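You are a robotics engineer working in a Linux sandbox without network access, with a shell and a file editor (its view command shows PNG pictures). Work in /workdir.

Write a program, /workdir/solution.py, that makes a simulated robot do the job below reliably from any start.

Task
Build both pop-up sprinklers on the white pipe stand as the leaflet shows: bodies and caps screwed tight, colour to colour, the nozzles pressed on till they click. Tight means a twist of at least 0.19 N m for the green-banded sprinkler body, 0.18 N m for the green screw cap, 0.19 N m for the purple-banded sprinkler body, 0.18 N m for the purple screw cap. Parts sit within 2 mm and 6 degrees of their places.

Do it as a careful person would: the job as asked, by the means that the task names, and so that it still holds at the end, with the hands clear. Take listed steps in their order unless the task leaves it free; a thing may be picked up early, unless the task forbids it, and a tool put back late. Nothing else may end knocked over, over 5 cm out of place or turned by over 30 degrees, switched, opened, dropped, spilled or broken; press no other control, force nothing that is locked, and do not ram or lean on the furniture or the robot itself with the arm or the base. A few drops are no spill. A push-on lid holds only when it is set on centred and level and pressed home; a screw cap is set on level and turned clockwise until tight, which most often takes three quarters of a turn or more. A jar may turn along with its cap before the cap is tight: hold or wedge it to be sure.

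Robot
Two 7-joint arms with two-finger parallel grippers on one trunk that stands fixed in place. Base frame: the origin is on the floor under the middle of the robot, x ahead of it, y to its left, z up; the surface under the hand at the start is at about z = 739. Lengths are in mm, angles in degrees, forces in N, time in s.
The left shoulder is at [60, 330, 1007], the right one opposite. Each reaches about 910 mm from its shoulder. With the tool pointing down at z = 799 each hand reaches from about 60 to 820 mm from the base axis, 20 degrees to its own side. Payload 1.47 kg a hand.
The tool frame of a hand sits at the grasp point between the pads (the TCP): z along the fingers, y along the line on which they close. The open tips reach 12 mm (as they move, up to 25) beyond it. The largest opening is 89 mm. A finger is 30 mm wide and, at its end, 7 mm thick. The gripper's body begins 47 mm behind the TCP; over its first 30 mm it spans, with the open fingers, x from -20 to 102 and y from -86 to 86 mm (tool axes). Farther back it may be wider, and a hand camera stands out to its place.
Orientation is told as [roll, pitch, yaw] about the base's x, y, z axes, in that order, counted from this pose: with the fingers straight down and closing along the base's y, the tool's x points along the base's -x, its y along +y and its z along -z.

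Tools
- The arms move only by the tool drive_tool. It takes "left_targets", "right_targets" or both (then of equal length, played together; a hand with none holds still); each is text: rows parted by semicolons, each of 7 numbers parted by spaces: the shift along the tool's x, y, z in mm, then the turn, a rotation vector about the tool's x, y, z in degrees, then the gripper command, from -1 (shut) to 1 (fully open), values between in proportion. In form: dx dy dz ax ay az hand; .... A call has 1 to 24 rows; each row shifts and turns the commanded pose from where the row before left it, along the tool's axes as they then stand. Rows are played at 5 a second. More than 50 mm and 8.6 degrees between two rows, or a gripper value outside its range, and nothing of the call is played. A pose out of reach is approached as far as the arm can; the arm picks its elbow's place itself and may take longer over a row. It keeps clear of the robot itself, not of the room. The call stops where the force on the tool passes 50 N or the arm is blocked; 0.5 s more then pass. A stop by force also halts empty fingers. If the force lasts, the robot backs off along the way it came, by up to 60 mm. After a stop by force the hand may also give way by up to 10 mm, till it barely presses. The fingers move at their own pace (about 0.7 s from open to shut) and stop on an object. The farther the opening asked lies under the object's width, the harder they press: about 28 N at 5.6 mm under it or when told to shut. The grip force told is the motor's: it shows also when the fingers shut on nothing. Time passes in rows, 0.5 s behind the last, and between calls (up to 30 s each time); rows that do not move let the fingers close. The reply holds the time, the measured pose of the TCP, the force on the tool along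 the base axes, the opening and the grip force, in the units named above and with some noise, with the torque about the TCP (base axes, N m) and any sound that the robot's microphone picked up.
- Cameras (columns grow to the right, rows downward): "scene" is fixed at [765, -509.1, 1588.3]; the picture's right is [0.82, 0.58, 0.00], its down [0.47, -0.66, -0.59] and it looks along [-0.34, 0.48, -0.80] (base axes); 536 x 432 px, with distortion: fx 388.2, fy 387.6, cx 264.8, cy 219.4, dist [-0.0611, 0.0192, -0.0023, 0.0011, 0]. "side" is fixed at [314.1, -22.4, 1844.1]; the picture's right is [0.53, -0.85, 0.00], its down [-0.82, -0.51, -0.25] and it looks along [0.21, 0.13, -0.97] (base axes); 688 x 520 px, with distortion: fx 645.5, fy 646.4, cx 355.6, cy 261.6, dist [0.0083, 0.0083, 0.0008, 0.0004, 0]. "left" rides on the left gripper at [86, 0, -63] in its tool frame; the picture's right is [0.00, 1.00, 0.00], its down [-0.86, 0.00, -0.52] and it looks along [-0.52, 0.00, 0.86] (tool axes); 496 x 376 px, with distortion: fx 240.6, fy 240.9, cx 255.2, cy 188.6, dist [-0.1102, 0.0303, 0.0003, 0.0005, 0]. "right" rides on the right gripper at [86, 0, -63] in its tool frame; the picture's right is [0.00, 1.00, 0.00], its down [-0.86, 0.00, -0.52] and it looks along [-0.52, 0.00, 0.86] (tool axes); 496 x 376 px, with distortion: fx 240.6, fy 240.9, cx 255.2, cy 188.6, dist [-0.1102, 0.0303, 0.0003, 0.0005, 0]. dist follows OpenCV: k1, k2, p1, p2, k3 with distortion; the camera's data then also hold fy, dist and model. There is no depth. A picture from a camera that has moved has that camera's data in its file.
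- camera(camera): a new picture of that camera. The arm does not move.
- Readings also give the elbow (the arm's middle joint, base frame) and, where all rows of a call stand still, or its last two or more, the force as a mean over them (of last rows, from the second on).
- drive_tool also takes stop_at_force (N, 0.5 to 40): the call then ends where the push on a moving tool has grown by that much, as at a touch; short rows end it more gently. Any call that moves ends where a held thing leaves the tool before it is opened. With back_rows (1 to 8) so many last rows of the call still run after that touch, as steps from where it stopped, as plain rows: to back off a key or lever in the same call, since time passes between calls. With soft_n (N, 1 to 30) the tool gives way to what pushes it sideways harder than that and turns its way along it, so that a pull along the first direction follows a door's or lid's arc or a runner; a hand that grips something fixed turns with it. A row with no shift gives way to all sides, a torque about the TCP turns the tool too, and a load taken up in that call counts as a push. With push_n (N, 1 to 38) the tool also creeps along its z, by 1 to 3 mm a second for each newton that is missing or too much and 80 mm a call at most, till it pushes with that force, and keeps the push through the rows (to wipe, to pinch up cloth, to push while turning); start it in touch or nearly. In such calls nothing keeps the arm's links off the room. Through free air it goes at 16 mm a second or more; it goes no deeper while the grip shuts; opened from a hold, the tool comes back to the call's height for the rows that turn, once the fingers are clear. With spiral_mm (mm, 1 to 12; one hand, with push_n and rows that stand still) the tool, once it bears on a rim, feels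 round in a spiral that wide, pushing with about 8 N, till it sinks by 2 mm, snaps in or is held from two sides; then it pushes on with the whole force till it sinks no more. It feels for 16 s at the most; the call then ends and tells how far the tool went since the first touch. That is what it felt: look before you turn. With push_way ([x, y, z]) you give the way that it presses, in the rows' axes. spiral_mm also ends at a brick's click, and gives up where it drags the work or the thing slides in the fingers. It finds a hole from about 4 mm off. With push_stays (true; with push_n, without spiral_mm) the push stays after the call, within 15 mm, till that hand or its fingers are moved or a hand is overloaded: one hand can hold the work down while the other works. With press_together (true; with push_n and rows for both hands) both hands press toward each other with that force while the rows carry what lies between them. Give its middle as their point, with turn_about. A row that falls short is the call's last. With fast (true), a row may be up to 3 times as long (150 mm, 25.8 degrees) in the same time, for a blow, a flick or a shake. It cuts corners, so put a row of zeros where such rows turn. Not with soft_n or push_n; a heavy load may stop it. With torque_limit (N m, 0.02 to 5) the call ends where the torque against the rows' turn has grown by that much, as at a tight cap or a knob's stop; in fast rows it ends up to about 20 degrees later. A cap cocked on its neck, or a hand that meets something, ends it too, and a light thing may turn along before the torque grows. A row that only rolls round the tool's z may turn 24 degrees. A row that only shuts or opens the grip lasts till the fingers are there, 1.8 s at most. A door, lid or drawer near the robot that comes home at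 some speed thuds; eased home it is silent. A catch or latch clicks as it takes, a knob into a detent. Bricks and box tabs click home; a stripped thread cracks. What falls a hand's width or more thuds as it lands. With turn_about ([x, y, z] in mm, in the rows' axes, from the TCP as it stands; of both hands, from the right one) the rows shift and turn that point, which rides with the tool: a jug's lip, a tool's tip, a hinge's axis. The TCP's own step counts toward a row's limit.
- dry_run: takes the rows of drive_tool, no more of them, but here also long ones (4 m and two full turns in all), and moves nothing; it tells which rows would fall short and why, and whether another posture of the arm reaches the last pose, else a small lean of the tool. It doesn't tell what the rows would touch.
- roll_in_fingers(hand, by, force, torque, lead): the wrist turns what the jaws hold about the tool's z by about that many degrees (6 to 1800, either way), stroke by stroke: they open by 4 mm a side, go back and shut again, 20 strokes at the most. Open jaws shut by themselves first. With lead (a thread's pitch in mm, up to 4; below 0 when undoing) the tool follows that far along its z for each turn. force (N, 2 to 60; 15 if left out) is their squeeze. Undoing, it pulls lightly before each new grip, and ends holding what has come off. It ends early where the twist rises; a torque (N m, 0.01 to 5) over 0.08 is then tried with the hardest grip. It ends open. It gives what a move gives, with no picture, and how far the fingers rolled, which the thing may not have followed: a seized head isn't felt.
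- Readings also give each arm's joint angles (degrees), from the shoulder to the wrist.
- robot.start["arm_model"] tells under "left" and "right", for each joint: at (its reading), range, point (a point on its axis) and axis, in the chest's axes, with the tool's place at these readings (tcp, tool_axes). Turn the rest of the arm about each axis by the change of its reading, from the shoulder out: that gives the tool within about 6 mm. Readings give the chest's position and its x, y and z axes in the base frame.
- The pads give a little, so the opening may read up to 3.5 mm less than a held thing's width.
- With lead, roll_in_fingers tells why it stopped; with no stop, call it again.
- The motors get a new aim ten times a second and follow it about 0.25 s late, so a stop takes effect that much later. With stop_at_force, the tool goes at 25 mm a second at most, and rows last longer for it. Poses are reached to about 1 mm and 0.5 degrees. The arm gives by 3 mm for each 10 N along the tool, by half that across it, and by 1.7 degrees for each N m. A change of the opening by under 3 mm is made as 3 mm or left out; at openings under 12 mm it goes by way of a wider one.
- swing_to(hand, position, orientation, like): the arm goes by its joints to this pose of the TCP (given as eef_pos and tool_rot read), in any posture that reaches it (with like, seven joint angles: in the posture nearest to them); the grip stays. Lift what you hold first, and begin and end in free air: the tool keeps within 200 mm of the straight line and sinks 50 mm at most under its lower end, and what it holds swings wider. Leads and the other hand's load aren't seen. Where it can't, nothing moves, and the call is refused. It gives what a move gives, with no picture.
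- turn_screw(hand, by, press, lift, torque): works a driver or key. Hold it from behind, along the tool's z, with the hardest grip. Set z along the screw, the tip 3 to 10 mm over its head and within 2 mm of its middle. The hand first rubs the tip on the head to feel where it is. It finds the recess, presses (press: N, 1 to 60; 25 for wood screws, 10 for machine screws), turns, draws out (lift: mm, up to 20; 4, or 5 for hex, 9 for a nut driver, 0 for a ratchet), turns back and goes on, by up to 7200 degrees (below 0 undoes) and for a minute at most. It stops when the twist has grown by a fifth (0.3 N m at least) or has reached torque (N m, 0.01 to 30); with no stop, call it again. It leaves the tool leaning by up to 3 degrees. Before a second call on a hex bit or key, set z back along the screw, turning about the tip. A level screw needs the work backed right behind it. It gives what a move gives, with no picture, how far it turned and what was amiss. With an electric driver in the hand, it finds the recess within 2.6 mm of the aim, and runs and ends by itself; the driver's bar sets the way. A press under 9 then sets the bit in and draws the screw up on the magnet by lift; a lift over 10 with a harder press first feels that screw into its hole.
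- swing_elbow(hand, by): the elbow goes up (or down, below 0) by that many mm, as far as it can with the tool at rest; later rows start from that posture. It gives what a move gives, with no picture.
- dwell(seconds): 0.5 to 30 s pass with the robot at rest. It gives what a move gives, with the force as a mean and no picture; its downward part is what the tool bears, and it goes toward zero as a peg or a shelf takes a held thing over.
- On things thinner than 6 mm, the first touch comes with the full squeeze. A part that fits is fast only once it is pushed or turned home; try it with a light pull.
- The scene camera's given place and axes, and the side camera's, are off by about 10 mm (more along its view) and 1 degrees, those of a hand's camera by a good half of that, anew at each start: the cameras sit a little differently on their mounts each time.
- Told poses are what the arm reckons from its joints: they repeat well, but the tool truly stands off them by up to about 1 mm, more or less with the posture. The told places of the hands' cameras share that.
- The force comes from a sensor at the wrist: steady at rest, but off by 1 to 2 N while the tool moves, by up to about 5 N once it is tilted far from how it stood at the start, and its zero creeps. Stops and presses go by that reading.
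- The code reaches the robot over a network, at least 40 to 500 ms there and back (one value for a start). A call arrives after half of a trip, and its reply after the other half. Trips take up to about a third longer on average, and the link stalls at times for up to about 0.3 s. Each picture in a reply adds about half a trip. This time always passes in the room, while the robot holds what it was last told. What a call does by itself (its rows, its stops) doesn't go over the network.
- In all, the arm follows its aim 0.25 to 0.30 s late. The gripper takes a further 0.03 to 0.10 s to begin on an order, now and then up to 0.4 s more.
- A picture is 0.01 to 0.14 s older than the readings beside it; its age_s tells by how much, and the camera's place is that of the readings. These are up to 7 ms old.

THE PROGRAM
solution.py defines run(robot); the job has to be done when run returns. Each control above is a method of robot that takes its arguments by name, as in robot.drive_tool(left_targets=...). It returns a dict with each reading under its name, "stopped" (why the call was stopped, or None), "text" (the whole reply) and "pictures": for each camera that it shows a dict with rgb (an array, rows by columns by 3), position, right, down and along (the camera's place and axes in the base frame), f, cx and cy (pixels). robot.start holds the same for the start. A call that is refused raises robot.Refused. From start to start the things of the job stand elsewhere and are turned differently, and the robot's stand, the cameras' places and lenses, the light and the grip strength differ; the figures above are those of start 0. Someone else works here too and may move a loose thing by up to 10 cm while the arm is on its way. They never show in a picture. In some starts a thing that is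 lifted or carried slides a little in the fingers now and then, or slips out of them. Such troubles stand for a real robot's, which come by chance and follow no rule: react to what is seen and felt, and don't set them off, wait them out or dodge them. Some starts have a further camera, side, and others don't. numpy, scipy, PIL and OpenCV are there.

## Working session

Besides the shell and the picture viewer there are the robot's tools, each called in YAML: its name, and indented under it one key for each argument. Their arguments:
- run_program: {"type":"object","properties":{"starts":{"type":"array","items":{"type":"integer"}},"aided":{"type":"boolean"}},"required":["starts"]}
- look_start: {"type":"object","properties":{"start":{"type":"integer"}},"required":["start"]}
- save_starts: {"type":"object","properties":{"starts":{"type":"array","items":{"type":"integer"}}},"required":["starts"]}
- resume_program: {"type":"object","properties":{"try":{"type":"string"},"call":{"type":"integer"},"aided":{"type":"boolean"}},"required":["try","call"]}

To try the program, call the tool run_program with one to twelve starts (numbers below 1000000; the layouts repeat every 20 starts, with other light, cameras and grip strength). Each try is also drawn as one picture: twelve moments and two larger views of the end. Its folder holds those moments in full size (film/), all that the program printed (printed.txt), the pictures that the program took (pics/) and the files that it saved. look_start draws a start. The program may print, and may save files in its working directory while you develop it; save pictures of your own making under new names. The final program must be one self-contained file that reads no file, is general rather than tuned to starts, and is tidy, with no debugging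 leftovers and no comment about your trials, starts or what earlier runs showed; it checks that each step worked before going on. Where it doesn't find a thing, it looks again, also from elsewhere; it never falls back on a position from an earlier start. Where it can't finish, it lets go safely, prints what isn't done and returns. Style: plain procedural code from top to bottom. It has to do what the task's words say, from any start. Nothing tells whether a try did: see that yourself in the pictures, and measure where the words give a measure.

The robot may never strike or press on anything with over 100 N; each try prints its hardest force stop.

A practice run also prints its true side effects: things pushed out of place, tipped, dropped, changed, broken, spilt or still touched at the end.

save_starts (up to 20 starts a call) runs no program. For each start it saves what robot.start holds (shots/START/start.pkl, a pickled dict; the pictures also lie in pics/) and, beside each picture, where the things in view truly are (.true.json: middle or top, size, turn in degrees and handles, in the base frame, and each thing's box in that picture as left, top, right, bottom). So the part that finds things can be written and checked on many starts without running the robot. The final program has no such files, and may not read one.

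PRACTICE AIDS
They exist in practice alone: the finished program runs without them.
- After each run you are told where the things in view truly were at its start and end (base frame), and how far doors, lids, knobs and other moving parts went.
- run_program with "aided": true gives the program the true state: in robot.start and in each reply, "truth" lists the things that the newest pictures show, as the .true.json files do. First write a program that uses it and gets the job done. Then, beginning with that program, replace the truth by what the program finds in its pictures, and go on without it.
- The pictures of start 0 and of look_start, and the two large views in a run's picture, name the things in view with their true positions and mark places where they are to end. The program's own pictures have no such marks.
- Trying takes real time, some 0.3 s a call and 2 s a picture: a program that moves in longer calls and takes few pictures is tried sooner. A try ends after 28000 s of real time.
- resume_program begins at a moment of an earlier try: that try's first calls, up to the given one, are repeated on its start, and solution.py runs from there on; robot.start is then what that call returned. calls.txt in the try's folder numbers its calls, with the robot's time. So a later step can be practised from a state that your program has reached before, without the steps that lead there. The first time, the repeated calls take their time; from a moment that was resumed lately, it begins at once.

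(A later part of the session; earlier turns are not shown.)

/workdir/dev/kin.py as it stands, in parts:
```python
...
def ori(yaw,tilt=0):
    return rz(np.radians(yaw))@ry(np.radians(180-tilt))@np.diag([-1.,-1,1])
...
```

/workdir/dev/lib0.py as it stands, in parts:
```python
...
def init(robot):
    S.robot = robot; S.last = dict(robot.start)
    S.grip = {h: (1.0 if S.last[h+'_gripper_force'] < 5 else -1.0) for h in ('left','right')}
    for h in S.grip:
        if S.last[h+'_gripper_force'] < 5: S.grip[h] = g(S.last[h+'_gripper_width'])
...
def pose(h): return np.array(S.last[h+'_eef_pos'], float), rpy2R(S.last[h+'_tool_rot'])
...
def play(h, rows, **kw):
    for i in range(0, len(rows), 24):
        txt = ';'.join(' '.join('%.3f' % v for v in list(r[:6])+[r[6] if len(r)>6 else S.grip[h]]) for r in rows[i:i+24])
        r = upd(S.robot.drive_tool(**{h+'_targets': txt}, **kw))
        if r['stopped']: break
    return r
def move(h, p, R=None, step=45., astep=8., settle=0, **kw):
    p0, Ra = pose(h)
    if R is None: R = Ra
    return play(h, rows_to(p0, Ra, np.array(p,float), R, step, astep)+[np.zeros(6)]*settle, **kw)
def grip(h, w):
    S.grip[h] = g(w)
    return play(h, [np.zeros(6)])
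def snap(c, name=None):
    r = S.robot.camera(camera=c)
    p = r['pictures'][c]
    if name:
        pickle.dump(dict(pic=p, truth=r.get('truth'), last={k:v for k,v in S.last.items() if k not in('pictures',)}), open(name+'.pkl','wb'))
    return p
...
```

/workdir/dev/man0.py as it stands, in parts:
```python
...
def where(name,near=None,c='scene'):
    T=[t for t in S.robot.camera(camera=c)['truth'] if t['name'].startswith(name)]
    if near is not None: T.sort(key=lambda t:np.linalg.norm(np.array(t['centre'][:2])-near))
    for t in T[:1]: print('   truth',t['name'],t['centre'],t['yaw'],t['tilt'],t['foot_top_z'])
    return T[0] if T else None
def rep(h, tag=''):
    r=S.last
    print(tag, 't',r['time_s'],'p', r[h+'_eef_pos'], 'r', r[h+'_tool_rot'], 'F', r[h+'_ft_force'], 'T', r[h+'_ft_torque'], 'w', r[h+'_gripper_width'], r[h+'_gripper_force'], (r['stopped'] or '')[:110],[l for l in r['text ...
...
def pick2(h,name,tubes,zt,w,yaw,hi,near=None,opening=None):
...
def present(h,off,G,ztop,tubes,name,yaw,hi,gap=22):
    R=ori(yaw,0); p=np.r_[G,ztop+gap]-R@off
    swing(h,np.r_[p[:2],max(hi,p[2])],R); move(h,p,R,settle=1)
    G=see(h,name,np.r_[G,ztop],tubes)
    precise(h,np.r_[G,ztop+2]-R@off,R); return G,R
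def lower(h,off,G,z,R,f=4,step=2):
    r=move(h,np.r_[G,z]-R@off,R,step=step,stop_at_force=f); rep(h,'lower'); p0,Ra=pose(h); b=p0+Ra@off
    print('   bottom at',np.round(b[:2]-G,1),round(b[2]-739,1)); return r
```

View /workdir/v/a.png

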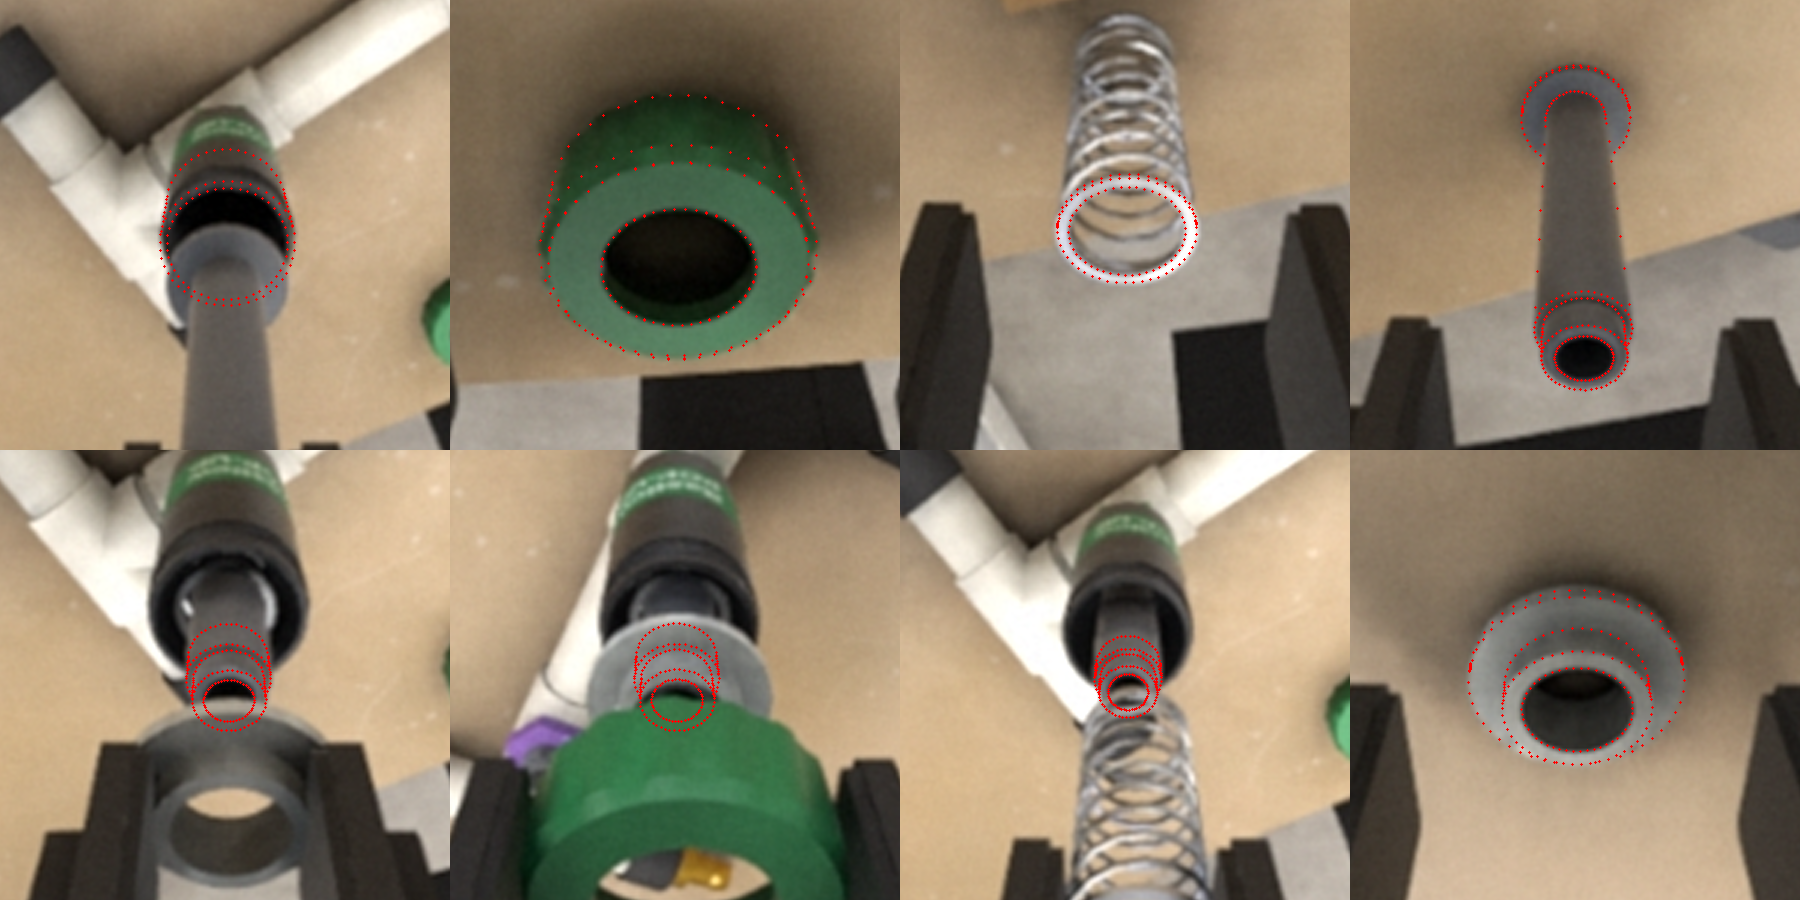

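```bash
cd /workdir; ls dev runs; cat dev/lib0.py dev/kin.py
```

```text
dev:
c1.py
c2.py
c3.py
c4.py
crop.py
e1.py
e2.py
e3.py
e4.py
e5.py
e6.py
e7.py
f1.py
f2.py
kin.py
lib0.py
man0.py
mont.py
par0.pkl
par1.pkl
par2.pkl
show.py
vis0.py

runs:
002_start1
003_start0
004_start0
005_start0
006_start0
007_start0
008_start0
009_start0
import numpy as np, cv2, pickle, json
from scipy.spatial.transform import Rotation as Rot
R0 = np.diag([-1., 1., -1.])
class S: pass
def rpy2R(r): return Rot.from_euler('xyz', r, degrees=True).as_matrix() @ R0
def R2rpy(R): return Rot.from_matrix(R @ R0).as_euler('xyz', degrees=True)
def init(robot):
    S.robot = robot; S.last = dict(robot.start)
    S.grip = {h: (1.0 if S.last[h+'_gripper_force'] < 5 else -1.0) for h in ('left','right')}
    for h in S.grip:
        if S.last[h+'_gripper_force'] < 5: S.grip[h] = g(S.last[h+'_gripper_width'])
def g(w): return float(np.clip(2*w/88.7-1,-1,1))
def pose(h): return np.array(S.last[h+'_eef_pos'], float), rpy2R(S.last[h+'_tool_rot'])
def upd(r):
    S.last.update(r); return r
def rep(h, tag=''):
    r=S.last
    print(tag, h, 't',r['time_s'],'p', r[h+'_eef_pos'], 'r', r[h+'_tool_rot'], 'F', r[h+'_ft_force'], 'T', r[h+'_ft_torque'], 'w', r[h+'_gripper_width'], r[h+'_gripper_force'], 'q', r[h+'_joint angles'], 'stop', r['stopped'])
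def rows_to(p0, Ra, p1, Rb, step=45., astep=8.):
    rv = Rot.from_matrix(Ra.T @ Rb).as_rotvec()
    n = max(1, int(np.ceil(max(np.linalg.norm(p1-p0)/step, np.degrees(np.linalg.norm(rv))/astep))))
    out=[]
    for i in range(n):
        Ri = Ra @ Rot.from_rotvec(rv*i/n).as_matrix()
        out.append(np.r_[Ri.T @ (p1-p0)/n, np.degrees(rv/n)])
    return out
def play(h, rows, **kw):
    for i in range(0, len(rows), 24):
        txt = ';'.join(' '.join('%.3f' % v for v in list(r[:6])+[r[6] if len(r)>6 else S.grip[h]]) for r in rows[i:i+24])
        r = upd(S.robot.drive_tool(**{h+'_targets': txt}, **kw))
        if r['stopped']: break
    return r
def move(h, p, R=None, step=45., astep=8., settle=0, **kw):
    p0, Ra = pose(h)
    if R is None: R = Ra
    return play(h, rows_to(p0, Ra, np.array(p,float), R, step, astep)+[np.zeros(6)]*settle, **kw)
def grip(h, w):
    S.grip[h] = g(w)
    return play(h, [np.zeros(6)])
def snap(c, name=None):
    r = S.robot.camera(camera=c)
    p = r['pictures'][c]
    if name:
        pickle.dump(dict(pic=p, truth=r.get('truth'), last={k:v for k,v in S.last.items() if k not in('pictures',)}), open(name+'.pkl','wb'))
    return p
CAM=np.array([86.,0,-63]); ALONG=np.array([-0.517,0,0.856])
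def look_at(h, target, dist, R, **kw):
    p = np.array(target) - R @ (CAM + dist*ALONG)
    return move(h, p, R, **kw)
def thing(name, k=0):
    return [t for t in S.robot.start['truth'] if t['name'].startswith(name)][k]
SHOULDER = {'left': np.array([60., 330., 1007.]), 'right': np.array([60., -330., 1007.])}
JLO = np.array([-175., -116, -175, -3, -175, -95, -175]); JHI = np.array([175., 118, 175, 181, 175, 178, 175])
def rz(a):
    c,s=np.cos(a),np.sin(a); o=np.zeros_like(c)
    return np.stack([c,-s,o,s,c,o,o,o,o+1],-1).reshape(np.shape(a)+(3,3))
def ry(a):
    c,s=np.cos(a),np.sin(a); o=np.zeros_like(c)
    return np.stack([c,o,s,o,o+1,o,-s,o,c],-1).reshape(np.shape(a)+(3,3))
def wrap(a): return (a+180)%360-180
def postures(h,p,R,step=3):
    q7=np.radians(np.tile(np.arange(-171,172,step),2)); sign=np.repeat([1,-1],len(q7)//2)
    R6=R@np.diag([-1.,-1,1])@rz(-q7)
    d=p-R6@[-76,0,246.8]-SHOULDER[h]
    l1,l2=np.hypot(52.5,293),np.hypot(77.5,342.5)
    with np.errstate(invalid='ignore'):
        q4=np.arctan2(52.5,293)+np.arctan2(77.5,342.5)+np.arccos(((d*d).sum(1)-l1*l1-l2*l2)/(2*l1*l2))
        d4=ry(-q4)@[52.5,0,293]+[-77.5,0,342.5]
        d6=np.einsum('nij,ni->nj',R6,d)
        q6=np.arctan2(-d6[:,0],d6[:,2])+sign*np.arccos(d4[:,2]/np.hypot(d6[:,0],d6[:,2]))
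    R5=R6@ry(-q6); d5=np.einsum('nij,ni->nj',R5,d)
    q5=np.arctan2(0,d4[:,0])-np.arctan2(d5[:,1],d5[:,0])
    R3=R5@rz(-q5)@ry(-q4)
    s=np.where(-R3[:,2,0]>=0,1,-1)
    q=np.stack([np.arctan2(s*R3[:,1,2],s*R3[:,0,2]),s*np.arccos(np.clip(R3[:,2,2],-1,1)),np.arctan2(s*R3[:,2,1],-s*R3[:,2,0]),q4,q5,q6,q7],1)
    q=np.degrees(q); q[:,[4,5]]=wrap(q[:,[4,5]])
    if h=='left': q[:,::2]*=-1
    return q[np.isfinite(q).all(1)]
def ik(h,p,R):
    q=postures(h,np.array(p,float),R,1)
    q=q[((q>JLO+8)&(q<JHI-8)).all(1)&(q[:,3]>38)&(q[:,3]<168)]
    if not len(q): return None,1e9
    c=((q/[120,150,90,1e3,90,1e3,200])**2).sum(1)
    return q[c.argmin()],c.min()
def ori(yaw,tilt=0):
    return rz(np.radians(yaw))@ry(np.radians(180-tilt))@np.diag([-1.,-1,1])
def swing(h,p,R):
    q,e=ik(h,p,R)
    if q is None: print('NO IK',h,p); return None
    try:
        r=upd(S.robot.swing_to(hand=h,position=[float(v) for v in p],orientation=[float(v) for v in R2rpy(R)],like=[float(v) for v in q]))
    except S.robot.Refused as e:
        print('refused',h,np.round(p),np.round(q),e); return None
    dq=np.abs(np.array(r[h+'_joint angles'])-q).max()
    if dq>8: print('posture differs',np.round(q),r[h+'_joint angles'])
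    return r
def azim(h,p): return np.degrees(np.arctan2(p[1]-(330 if h=='left' else -330),p[0]-60))
```

```bash
cd /workdir; cat dev/vis0.py dev/man0.py; cat dev/e7.py
```

```text
from scipy.optimize import least_squares
from scipy import ndimage as ndi
def mkview(d,h):
    p=d['pic']; L=d['last']
    v=dict(rgb=p['rgb'],img=p['rgb'].astype(np.float32),f=np.array([p['f'],p['fy']]),c=np.array([p['cx'],p['cy']]),dist=p['dist'],
      P=np.array(p['position']),R=np.c_[p['right'],p['down'],p['along']],h=h,tp=np.array(L[h+'_eef_pos']),tR=rpy2R(L[h+'_tool_rot']),w=L[h+'_gripper_width'])
    return v
def cam(v,cal): return v['P']+v['R']@cal[:3], v['R']@Rot.from_rotvec(np.radians(cal[3:6])).as_matrix()
def proj(v,cal,X):
    P,R=cam(v,cal); Y=(X-P)@R; x=Y[...,:2]/Y[...,2:]
    k1,k2,p1,p2,k3=v['dist']; r2=(x*x).sum(-1,keepdims=True)
    xd=x*(1+k1*r2+k2*r2**2+k3*r2**3+2*(x@[p2,p1])[...,None])+r2*[p2,p1]
    if len(cal)>6: return xd*v['f']*(1+cal[6]/100)+v['c']+cal[7:9]
    return xd*v['f']+v['c']
def hidden(X,C,tubes):
    D=C-X; hid=np.zeros(len(X),bool)
    a=(D[:,:2]**2).sum(1)+1e-9; b=(X[:,:2]*D[:,:2]).sum(1)
    for r,ri,z0,z1 in tubes:
        if r<0: r=-r*.86
        disc=b*b-a*((X[:,:2]**2).sum(1)-(r-.1)**2); s=np.sqrt(np.maximum(disc,0))
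        ta,tb=(z0+.05-X[:,2])/D[:,2],(z1-.05-X[:,2])/D[:,2]
        lo=np.maximum(np.maximum((-b-s)/a,np.minimum(ta,tb)),0); hi=np.minimum((-b+s)/a,np.maximum(ta,tb))
        hid|=(disc>0)&(hi>lo)
    return hid
def contour(tubes,C,n=48):
    X=[];T=[];K=[]
    t=(np.arange(n)+.5)*2*np.pi/n; e=np.c_[np.cos(t),np.sin(t),0*t]; et=np.c_[-np.sin(t),np.cos(t),0*t]
    for k,(r,ri,z0,z1) in enumerate(tubes):
        if r<0:
            m=(np.floor(t/(np.pi/3))+.5)*np.pi/3
            for z in (z0,z1):
                X.append(e*(-r*np.cos(np.pi/6)/np.cos(t-m))[:,None]+[0,0,z]);T.append(np.c_[-np.sin(m),np.cos(m),0*m])
            continue
        for z in (z0,z1):
            X.append(e*r+[0,0,z]);T.append(et)
            if ri>0: X.append(e*ri+[0,0,z]);T.append(et)
        a0=np.arctan2(C[1],C[0]); da=np.arccos(min(1,r/np.hypot(C[0],C[1])))
        for a in (a0-da,a0+da):
            zz=z0+(z1-z0)*(np.arange(8)+.5)/8
            X.append(np.c_[r*np.cos(a)+0*zz,r*np.sin(a)+0*zz,zz]);T.append(np.tile([0,0,1.],(8,1)))
    return np.vstack(X),np.vstack(T)
def edges(v,u,n,reach):
    s=np.arange(-reach-1.5,reach+1.51,.5); t=np.c_[-n[:,1],n[:,0]]
    prof=0
    for k in (-1,0,1):
        q=((u+k*t)[:,None]+s[None,:,None]*n[:,None]).astype(np.float32)
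        prof=prof+cv2.remap(v['img'],q[...,0],q[...,1],cv2.INTER_CUBIC,borderMode=cv2.BORDER_REPLICATE)/3
    g=np.linalg.norm(prof[:,3:]-prof[:,:-3],axis=2)/1.5/np.sqrt(3); s=(s[3:]+s[:-3])/2
    pk=(g[:,1:-1]>=g[:,:-2])&(g[:,1:-1]>g[:,2:])
    sc=pk*np.sqrt(g[:,1:-1])*(g[:,1:-1]>2)*np.exp(-(s[1:-1]/reach)**2)
    i=sc.argmax(1)+1; r=np.arange(len(u)); a,b,c=g[r,i-1],g[r,i],g[r,i+1]
    off=s[i]+.25*(a-c)/np.minimum(a-2*b+c,-1e-6)
    return np.clip(off,-reach-1,reach+1),b*(sc.max(1)>0)
def overlay(v,uv,cen,half=60,z=6,uv2=None):
    x0,y0=int(cen[0])-half,int(cen[1])-half
    M=np.array([[z,0,-(x0-.5)*z-.5],[0,z,-(y0-.5)*z-.5]],float)
    im=cv2.warpAffine(v['rgb'],M,(2*half*z,2*half*z),flags=cv2.INTER_CUBIC)
    for U,col in ((uv,(255,0,0)),(uv2,(0,255,255))):
        if U is None: continue
        for p in U@M[:,:2].T+M[:,2]: 
            if np.abs(p).max()<1e4: cv2.circle(im,(int(round(p[0])),int(round(p[1]))),1,col,-1)
    return im
def ba(obs,par,free,reaches=(8,5,3,2,1.5,1.5),prior={}):
    """obs: list of (view, calname, fn(par)->(R,t,tubes))"""
    par={k:np.array(v,float) for k,v in par.items()}; par0=dict(par)
    def unpack(x):
        p=dict(par);i=0
        for k in free: n=par[k].size; p[k]=x[i:i+n].reshape(par[k].shape); i+=n
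        return p
    def pts(o,p,full=False):
        v,cn,fn=o; R,t,tubes=fn(p); C=R.T@(cam(v,p[cn])[0]-t)
        X,T=contour(tubes,C); u=proj(v,p[cn],X@R.T+t)
        if not full: return u
        d=proj(v,p[cn],(X+.1*T)@R.T+t)-u; n=np.c_[d[:,1],-d[:,0]]/(np.linalg.norm(d,axis=1)[:,None]+1e-12)
        ok=~hidden(X,C,tubes)&(u>4).all(1)&(u<[491,371]).all(1)
        return u,n,ok
    for reach in reaches:
        cor=[]
        for o in obs:
            u,n,ok=pts(o,par,True); off,g=edges(o[0],u,n,reach); ok&=g>2
            cor.append((ok,(u+off[:,None]*n)[ok],n[ok],np.minimum(g[ok]/10,1)))
        def res(x):
            p=unpack(x)
            return np.concatenate([((pts(o,p)[ok]-q)*n).sum(1)*w for o,(ok,q,n,w) in zip(obs,cor)]+[np.ravel((p[k]-par0[k])/prior.get(k,50)) for k in free])
        r=least_squares(res,np.concatenate([par[k].ravel() for k in free]),loss='cauchy',f_scale=reach/5,max_nfev=8)
        par=unpack(r.x)
    ims=[];st=[]
    for o,(ok,q,n,w) in zip(obs,cor):
        u,_,vis=pts(o,par,True); e=((u[ok]-q)*n).sum(1); g=np.abs(e)<.8
        sh=np.linalg.lstsq(n[g],e[g],rcond=None)[0] if g.sum()>3 else [0,0]
        st.append((np.median(np.abs(e)),g.sum()/max(vis.sum(),1),*sh)); ims.append((o[0],u[vis]))
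    return par,ims,np.array(st)
def tipz(w): return 12+np.sqrt(55**2-(w/2-8.9)**2)-42.04
def precise(h,p,R,tol=.3,n=8):
    p=np.array(p,float); move(h,p,R,settle=1)
    for i in range(n):
        p0,Ra=pose(h); e=p-p0
        if np.linalg.norm(e[:2])<tol and abs(e[2])<2*tol: break
        play(h,[np.r_[Ra.T@e*.6,0,0,0]])
    print('  precise',i,np.round(p-pose(h)[0],1))
def park(h): swing(h,[350,SHOULDER[h][1]*1.6,1050],ori(np.sign(SHOULDER[h][1])*30,0))
def pick(h,xy,ztip,w,yaw=None,opening=None,close=0,hi=960):
    R=ori(azim(h,xy) if yaw is None else yaw,0); p=np.r_[xy[:2],ztip+tipz(w)]
    swing(h,[p[0],p[1],hi],R); grip(h,opening or w+20)
    precise(h,p+[0,0,25],R,1); precise(h,p,R); rep(h,'before'); grip(h,w+5); grip(h,close); rep(h,'gripped')
    move(h,p+[0,0,15],step=5); move(h,[p[0],p[1],hi]); rep(h,'lifted')
    return p,R
def putback(h,p,R,w,hi=960):
    swing(h,[p[0],p[1],hi],R); move(h,p+[0,0,8],R); move(h,p-[0,0,4],R,step=2,stop_at_force=4); rep(h,'down'); grip(h,w+20); move(h,[p[0],p[1],hi])
def extra(r): print('   >>',[l for l in r['text'].split('\n') if not l.startswith(('left_','right_','chest','time_s'))])
def where(name,near=None,c='scene'):
    T=[t for t in S.robot.camera(camera=c)['truth'] if t['name'].startswith(name)]
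    if near is not None: T.sort(key=lambda t:np.linalg.norm(np.array(t['centre'][:2])-near))
    for t in T[:1]: print('   truth',t['name'],t['centre'],t['yaw'],t['tilt'],t['foot_top_z'])
    return T[0] if T else None
def rep(h, tag=''):
    r=S.last
    print(tag, 't',r['time_s'],'p', r[h+'_eef_pos'], 'r', r[h+'_tool_rot'], 'F', r[h+'_ft_force'], 'T', r[h+'_ft_torque'], 'w', r[h+'_gripper_width'], r[h+'_gripper_force'], (r['stopped'] or '')[:110],[l for l in r['text'].split('\n') if not l.startswith(('left','right','chest','time_s','stopped'))] or '')
CAL=dict(left=[-2.78,2.72,10.01,0.02,0.26,-0.19],right=[2.45,-0.66,5.47,0.23,0.39,-0.11])
def see(h,name,t0,tubes,reaches=(5,4,3,2,1.5)):
    p=snap(h,name); v=mkview(dict(pic=p,last=S.last),h)
    par,ims,st=ba([(v,'C',lambda p:(np.eye(3),np.r_[p['t'],t0[2]],tubes))],dict(C=CAL[h],t=t0[:2]),['t'],reaches)
    u=ims[0][1]; cv2.imwrite(name+'_fit.png',overlay(v,u,(u.min(0)+u.max(0))/2,75,3)[...,::-1])
    print('   see',name,np.round(t0[:2],1),np.round(par['t'],2),np.round(st[0,:2],2)); return par['t']
def pick2(h,name,tubes,zt,w,yaw,hi,near=None,opening=None):
    for k in range(3):
        t=where(name,near); xy=np.array(t['centre'][:2]); R=ori(yaw,0)
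        swing(h,np.r_[xy,hi],R); grip(h,opening or w+22); move(h,np.r_[xy,t['foot_top_z'][1]+32],R,settle=1)
        if np.linalg.norm(np.array(where(name,near,h)['centre'][:2])-xy)<2: break
    xy=see(h,name.replace(' ','_'),np.r_[xy,739],tubes,(2,1.5))
    p=np.r_[xy,739+zt+tipz(w)]; precise(h,p,R); grip(h,w+5); grip(h,0); rep(h,'gripped')
    p0,Ra=pose(h); off=Ra.T@(np.r_[xy,739]-p0); print('   off',off.round(2))
    move(h,p+[0,0,15],step=5); move(h,[p[0],p[1],hi]); return off
def present(h,off,G,ztop,tubes,name,yaw,hi,gap=22):
    R=ori(yaw,0); p=np.r_[G,ztop+gap]-R@off
    swing(h,np.r_[p[:2],max(hi,p[2])],R); move(h,p,R,settle=1)
    G=see(h,name,np.r_[G,ztop],tubes)
    precise(h,np.r_[G,ztop+2]-R@off,R); return G,R
def lower(h,off,G,z,R,f=4,step=2):
    r=move(h,np.r_[G,z]-R@off,R,step=step,stop_at_force=f); rep(h,'lower'); p0,Ra=pose(h); b=p0+Ra@off
    print('   bottom at',np.round(b[:2]-G,1),round(b[2]-739,1)); return r
def run(robot):
    init(robot); h='left'; Z=739
    grip(h,60); move(h,pose(h)[0]+[0,0,120])
    G=np.array([493,145.]); BT=[(18.4,16.5,-30,0)]
    off=pick2(h,'short riser stem',[(15,0,1,3),(8.3,0,3,92),(7,4.8,92,99)],80,17,-14,1000)
    G,R=present(h,off,G,Z+127,BT,'bodytop',-23,1000)
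    lower(h,off,G,Z+45,R,step=4); grip(h,40); move(h,pose(h)[0]+[0,0,25]); t=where('short riser stem',c=h); snap(h,'stem_in'); move(h,pose(h)[0]+[0,0,60])
    top=t['foot_top_z'][1]; ST=[(8.3,0,-15,-7),(7,4.8,-7,0)]
    off=pick2(h,'short riser spring',[(11.2,9.4,58.5,59.5)],52,22,-10,1000)
    G2,R=present(h,off,G,top,ST,'stemtop',-23,1000)
    lower(h,off,G2,top-20,R); lower(h,off,G2,Z+127+2-52,R,step=4);  grip(h,40); move(h,pose(h)[0]+[0,0,35]); where('short riser spring',c=h); snap(h,'spring_in'); move(h,pose(h)[0]+[0,0,40])
    off=pick2(h,'wiper seal',[(18,0,6,8),(12,8.9,8,14)],9,24,60,960,[710,201],50)
    G2,R=present(h,off,G,top,ST,'stemtop2',-23,960)
    lower(h,off,G2,top-14,R); lower(h,off,G,Z+116,R); grip(h,45); move(h,pose(h)[0]+[0,0,35]); where('wiper',G,c=h); snap(h,'seal_in'); move(h,pose(h)[0]+[0,0,20])
    off=pick2(h,'green screw',[(22.75,0,.5,15.8),(21.06,12.53,17.9,18)],3,46,0,960)
    G2,R=present(h,off,G,top,ST,'stemtop3',127,960,30)
    lower(h,off,G,Z+110,R); 
    for i in range(7):
        r=play(h,[np.r_[0,0,0,0,0,14]]*3,push_n=6,torque_limit=0.1); rep(h,'turn')
        if r['stopped']: break
    where('green screw'); where('white')
```

```bash
cd /workdir; cat runs/009_start0/printed.txt | cut -c1-330; sed -n 150,242p runs/009_start0/calls.txt | cut -c1-160
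```

```text
   truth short riser stem [349.0, 259.0, 788.0] 155.0 0 [739.0, 838.0]
   truth short riser stem [349.0, 259.0, 788.0] 155.0 0 [739.0, 838.0]
   see short_riser_stem [349. 259.] [349.12 258.42] [0.36 0.85]
  precise 7 [ 1.  -0.5 -0.5]
gripped t 136.9 p [348.6, 258.6, 843.9] r [-0.2, 0.1, 166.0] F [0.1, -0.1, 0.1] T [0.03, 0.01, 0.0] w 16.8 27.9  
   off [  0.36   0.42 104.9 ]
   see bodytop [493. 145.] [492.75 145.03] [0.5  0.49]
  precise 7 [ 0.1 -0.2  0.1]
lower t 154.8 p [492.8, 145.8, 902.0] r [0.1, 0.2, 157.0] F [0.0, -0.1, 0.0] T [0.01, -0.03, 0.0] w 16.8 27.5 stopped in row 20 (left hand): the force on the tool changed by as much as was asked; the commanded pose now l 
   bottom at [ 0.5 -0.1] 58.1
   truth short riser stem [492.0, 145.0, 847.0] 146.0 0 [797.0, 896.0]
   truth short riser spring [328.0, 456.0, 769.0] -28.0 0 [739.0, 798.0]
   truth short riser spring [328.0, 456.0, 769.0] -28.0 0 [739.0, 798.0]
   see short_riser_spring [328. 456.] [328.8 456. ] [0.34 0.93]
  precise 0 [ 0.2 -0.2 -0.2]
gripped t 167.2 p [328.6, 456.2, 816.1] r [0.0, -0.2, 170.3] F [-0.2, 0.1, -0.3] T [0.0, -0.02, 0.0] w 22.8 27.9  
   off [ 0.5   0.17 77.1 ]
   see stemtop [492.7 145. ] [492.26 144.97] [0.51 0.6 ]
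  precise 7 [-0.5 -0.2  0.8]
lower t 184.7 p [492.3, 145.5, 953.3] r [-0.1, 0.0, 157.1] F [-0.1, -0.3, -0.2] T [0.06, -0.01, 0.0] w 22.4 27.9  
   bottom at [0.5 0.3] 137.2
lower t 188.7 p [492.2, 145.9, 892.5] r [-0.1, 0.0, 157.1] F [-0.2, 0.1, -0.1] T [-0.01, -0.02, 0.01] w 22.4 28.0  
   bottom at [0.4 0.7] 76.4
   truth short riser spring [492.0, 146.0, 831.0] -53.0 0 [801.0, 860.0]
   truth wiper seal [710.0, 201.0, 746.0] 146.0 0 [739.0, 753.0]
   truth wiper seal [710.0, 201.0, 746.0] 146.0 0 [739.0, 753.0]
   see wiper_seal [710. 201.] [709.96 201.12] [0.22 0.84]
  precise 7 [ 0.4  0.2 -0.4]
gripped t 206.6 p [709.6, 200.9, 773.4] r [-0.3, -0.1, -119.9] F [-0.3, -0.4, 0.3] T [0.06, -0.04, -0.01] w 24.0 27.5  
   off [ 0.43  0.38 34.4 ]
   see stemtop2 [492.7 145. ] [491.76 145.53] [0.49 0.63]
  precise 7 [-0.1 -0.6  0.3]
lower t 223.1 p [492.0, 145.4, 920.5] r [0.2, 0.0, 156.9] F [0.0, -0.7, 0.4] T [0.0, -0.03, 0.0] w 23.1 28.0 stopped in row 8 (left hand): the force on the tool changed by as much as was asked; the commanded pose now li 
   bottom at [ 0.4 -0.8] 147.1
lower t 224.3 p [492.0, 145.4, 920.2] r [0.2, -0.1, 156.9] F [0.3, -0.1, 0.0] T [0.02, 0.05, 0.0] w 23.1 28.1 stopped in row 3 (left hand): the force on the tool changed by as much as was asked; the commanded pose now li 
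   bottom at [-0.6 -0.2] 146.8
   truth wiper seal [493.0, 145.0, 893.0] 53.0 0 [885.0, 900.0]
   truth green screw cap [363.0, 69.0, 748.0] 111.0 0 [739.0, 757.0]
   truth green screw cap [363.0, 69.0, 748.0] 111.0 0 [739.0, 757.0]
   see green_screw [363.  69.] [362.24  68.46] [0.16 0.87]
  precise 7 [-0.2 -0.1  0.5]
gripped t 241.3 p [362.6, 68.8, 764.7] r [0.2, -0.1, -179.8] F [0.4, -0.2, -0.3] T [0.03, 0.06, 0.0] w 45.2 27.9  
   off [-0.32  0.25 25.7 ]
posture differs [ 39.   1. -16. 117.   0.  62. 150.] [27.8, 0.6, -4.7, 117.4, 0.0, 62.0, 149.9]
   see stemtop3 [492.7 145. ] [490.88 146.18] [0.76 0.4 ]
  precise 7 [-0.   0.1  0.3]
lower t 258.5 p [491.2, 146.3, 909.2] r [-0.1, 0.0, -52.8] F [0.2, 0.0, 0.8] T [0.01, -0.01, -0.01] w 44.4 25.8 stopped in row 10 (left hand): the force on the tool changed by as much as was asked; the commanded pose now l 
   bottom at [-1.2  1.1] 144.5
turn t 259.7 p [492.0, 145.7, 908.3] r [0.3, -0.2, -95.3] F [0.9, -0.7, 4.2] T [-0.01, 0.03, 0.0] w 44.4 25.7  
turn t 261.4 p [492.3, 145.2, 908.2] r [0.1, -0.1, -137.3] F [-0.2, -0.6, 6.1] T [0.04, -0.02, 0.0] w 44.4 26.1  
turn t 263.0 p [491.7, 145.4, 908.2] r [0.1, 0.4, -179.1] F [0.8, -1.2, 5.6] T [0.0, -0.02, 0.02] w 44.4 26.0  
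turn t 264.2 p [491.9, 145.0, 908.0] r [-0.1, 0.2, 138.8] F [0.7, -1.0, 5.5] T [0.05, 0.03, 0.01] w 44.4 25.9  
turn t 265.8 p [491.9, 145.0, 907.4] r [-0.3, 0.2, 96.8] F [1.0, -0.9, 5.6] T [-0.01, 0.02, 0.02] w 44.4 26.3  
turn t 267.1 p [491.9, 145.4, 907.2] r [-0.3, 0.1, 55.1] F [0.1, -1.4, 5.9] T [0.03, -0.01, 0.02] w 44.4 25.6  
turn t 268.3 p [491.8, 145.8, 906.7] r [-0.1, -0.3, 13.0] F [0.9, -0.6, 5.0] T [0.01, 0.01, 0.01] w 44.4 26.3  
   truth green screw cap [492.0, 146.0, 890.0] -62.0 0 [881.0, 899.0]
   truth white pipe stand [520.0, 89.0, 765.0] -78.0 0 [739.0, 792.0]
150 176.1 s drive_tool
151 176.9 s drive_tool
152 177.7 s drive_tool
153 178.6 s drive_tool
154 179.4 s drive_tool
155 180.2 s drive_tool
156 181.1 s drive_tool
157 181.9 s drive_tool
158 184.7 s drive_tool
159 188.7 s drive_tool
160 189.7 s drive_tool
161 190.6 s drive_tool
162 190.6 s camera
163 190.7 s camera
164 191.6 s drive_tool
165 191.6 s camera
166 193.9 s swing_to
167 194.9 s drive_tool
168 196.6 s drive_tool
169 196.6 s camera
170 196.7 s camera
171 197.8 s drive_tool
172 198.7 s drive_tool
173 199.5 s drive_tool
174 200.3 s drive_tool
175 201.2 s drive_tool
176 202.0 s drive_tool
177 202.8 s drive_tool
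178 203.6 s drive_tool
179 204.5 s drive_tool
180 205.5 s drive_tool
181 206.6 s drive_tool
182 207.8 s drive_tool
183 209.4 s drive_tool
184 211.6 s swing_to
185 212.6 s drive_tool
186 212.7 s camera
187 213.8 s drive_tool
188 214.6 s drive_tool
189 215.5 s drive_tool
190 216.3 s drive_tool
191 217.1 s drive_tool
192 217.9 s drive_tool
193 219.0 s drive_tool
194 219.8 s drive_tool
195 220.7 s drive_tool
196 223.1 s drive_tool
197 224.3 s drive_tool
198 225.3 s drive_tool
199 226.2 s drive_tool
200 226.2 s camera
201 226.3 s camera
202 227.2 s drive_tool
203 227.3 s camera
204 228.9 s swing_to
205 229.9 s drive_tool
206 231.6 s drive_tool
207 231.6 s camera
208 231.7 s camera
209 232.8 s drive_tool
210 233.6 s drive_tool
211 234.5 s drive_tool
212 235.3 s drive_tool
213 236.1 s drive_tool
214 237.0 s drive_tool
215 237.8 s drive_tool
216 238.6 s drive_tool
217 239.7 s drive_tool
218 241.3 s drive_tool
219 242.7 s drive_tool
220 244.1 s drive_tool
221 247.1 s swing_to
222 248.2 s drive_tool
223 248.2 s camera
224 249.3 s drive_tool
225 250.2 s drive_tool
226 251.0 s drive_tool
227 251.8 s drive_tool
228 252.7 s drive_tool
229 253.5 s drive_tool
230 254.3 s drive_tool
231 255.2 s drive_tool
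232 256.0 s drive_tool
233 258.5 s drive_tool
234 259.7 s drive_tool
235 261.4 s drive_tool
236 263.0 s drive_tool
237 264.2 s drive_tool
238 265.8 s drive_tool
239 267.1 s drive_tool
240 268.3 s drive_tool
241 268.4 s camera
242 268.4 s camera
```

View /workdir/start0/pics/000_side.png

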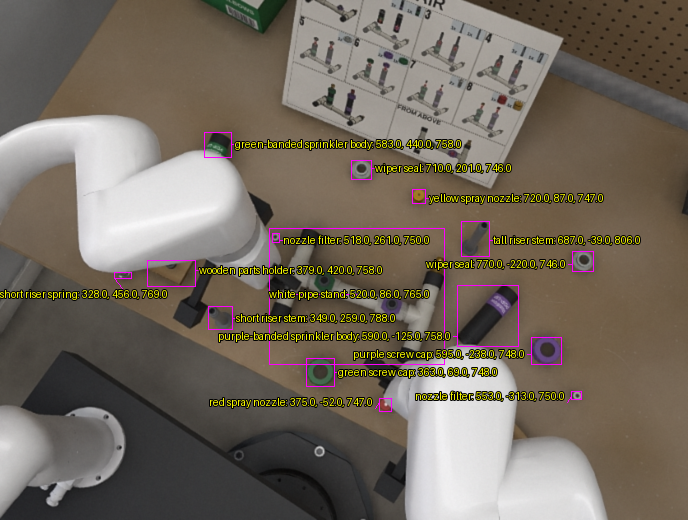

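```bash
cd /workdir; cat > dev/e8.py <<'EOF'
def run(robot):
    init(robot); h='left'; Z=739
    G=np.array([492.3,145.3]); off=np.array([.43,.38,34.4]); R=ori(-23,0); top=896; ST=[(8.3,0,-15,-7),(7,4.8,-7,0)]
    rep(h,'start')
    for f in (10,15,20,25):
        lower(h,off,G,Z+116,R,f=f,step=2)
        if pose(h)[0][2]-34.4<Z+123: break
    where('wiper',G,c=h)
    r=play(h,[np.zeros(6)]*6,push_n=20); rep(h,'push20'); where('wiper',G,c=h); where('short riser stem',c=h); where('short riser spring',c=h)
    grip(h,45); move(h,pose(h)[0]+[0,0,35]); where('wiper',G,c=h); snap(h,'seal_in'); move(h,pose(h)[0]+[0,0,40]); where('wiper',G,c=h);
    off=pick2(h,'green screw',[(22.75,0,.5,15.8),(21.06,12.53,17.9,18)],3,46,0,960)
    G2,R=present(h,off,G,top,ST,'stemtop3',127,960,30)
    lower(h,off,G,Z+110,R); 
    for i in range(7):
        r=play(h,[np.r_[0,0,0,0,0,14]]*3,push_n=6,torque_limit=0.1); rep(h,'turn')
        if r['stopped']: break
    where('green screw'); where('white'); where('wiper',G)
EOF
cat dev/lib0.py dev/kin.py dev/vis0.py dev/man0.py dev/e8.py > solution.py
```

```text
(no output)
```

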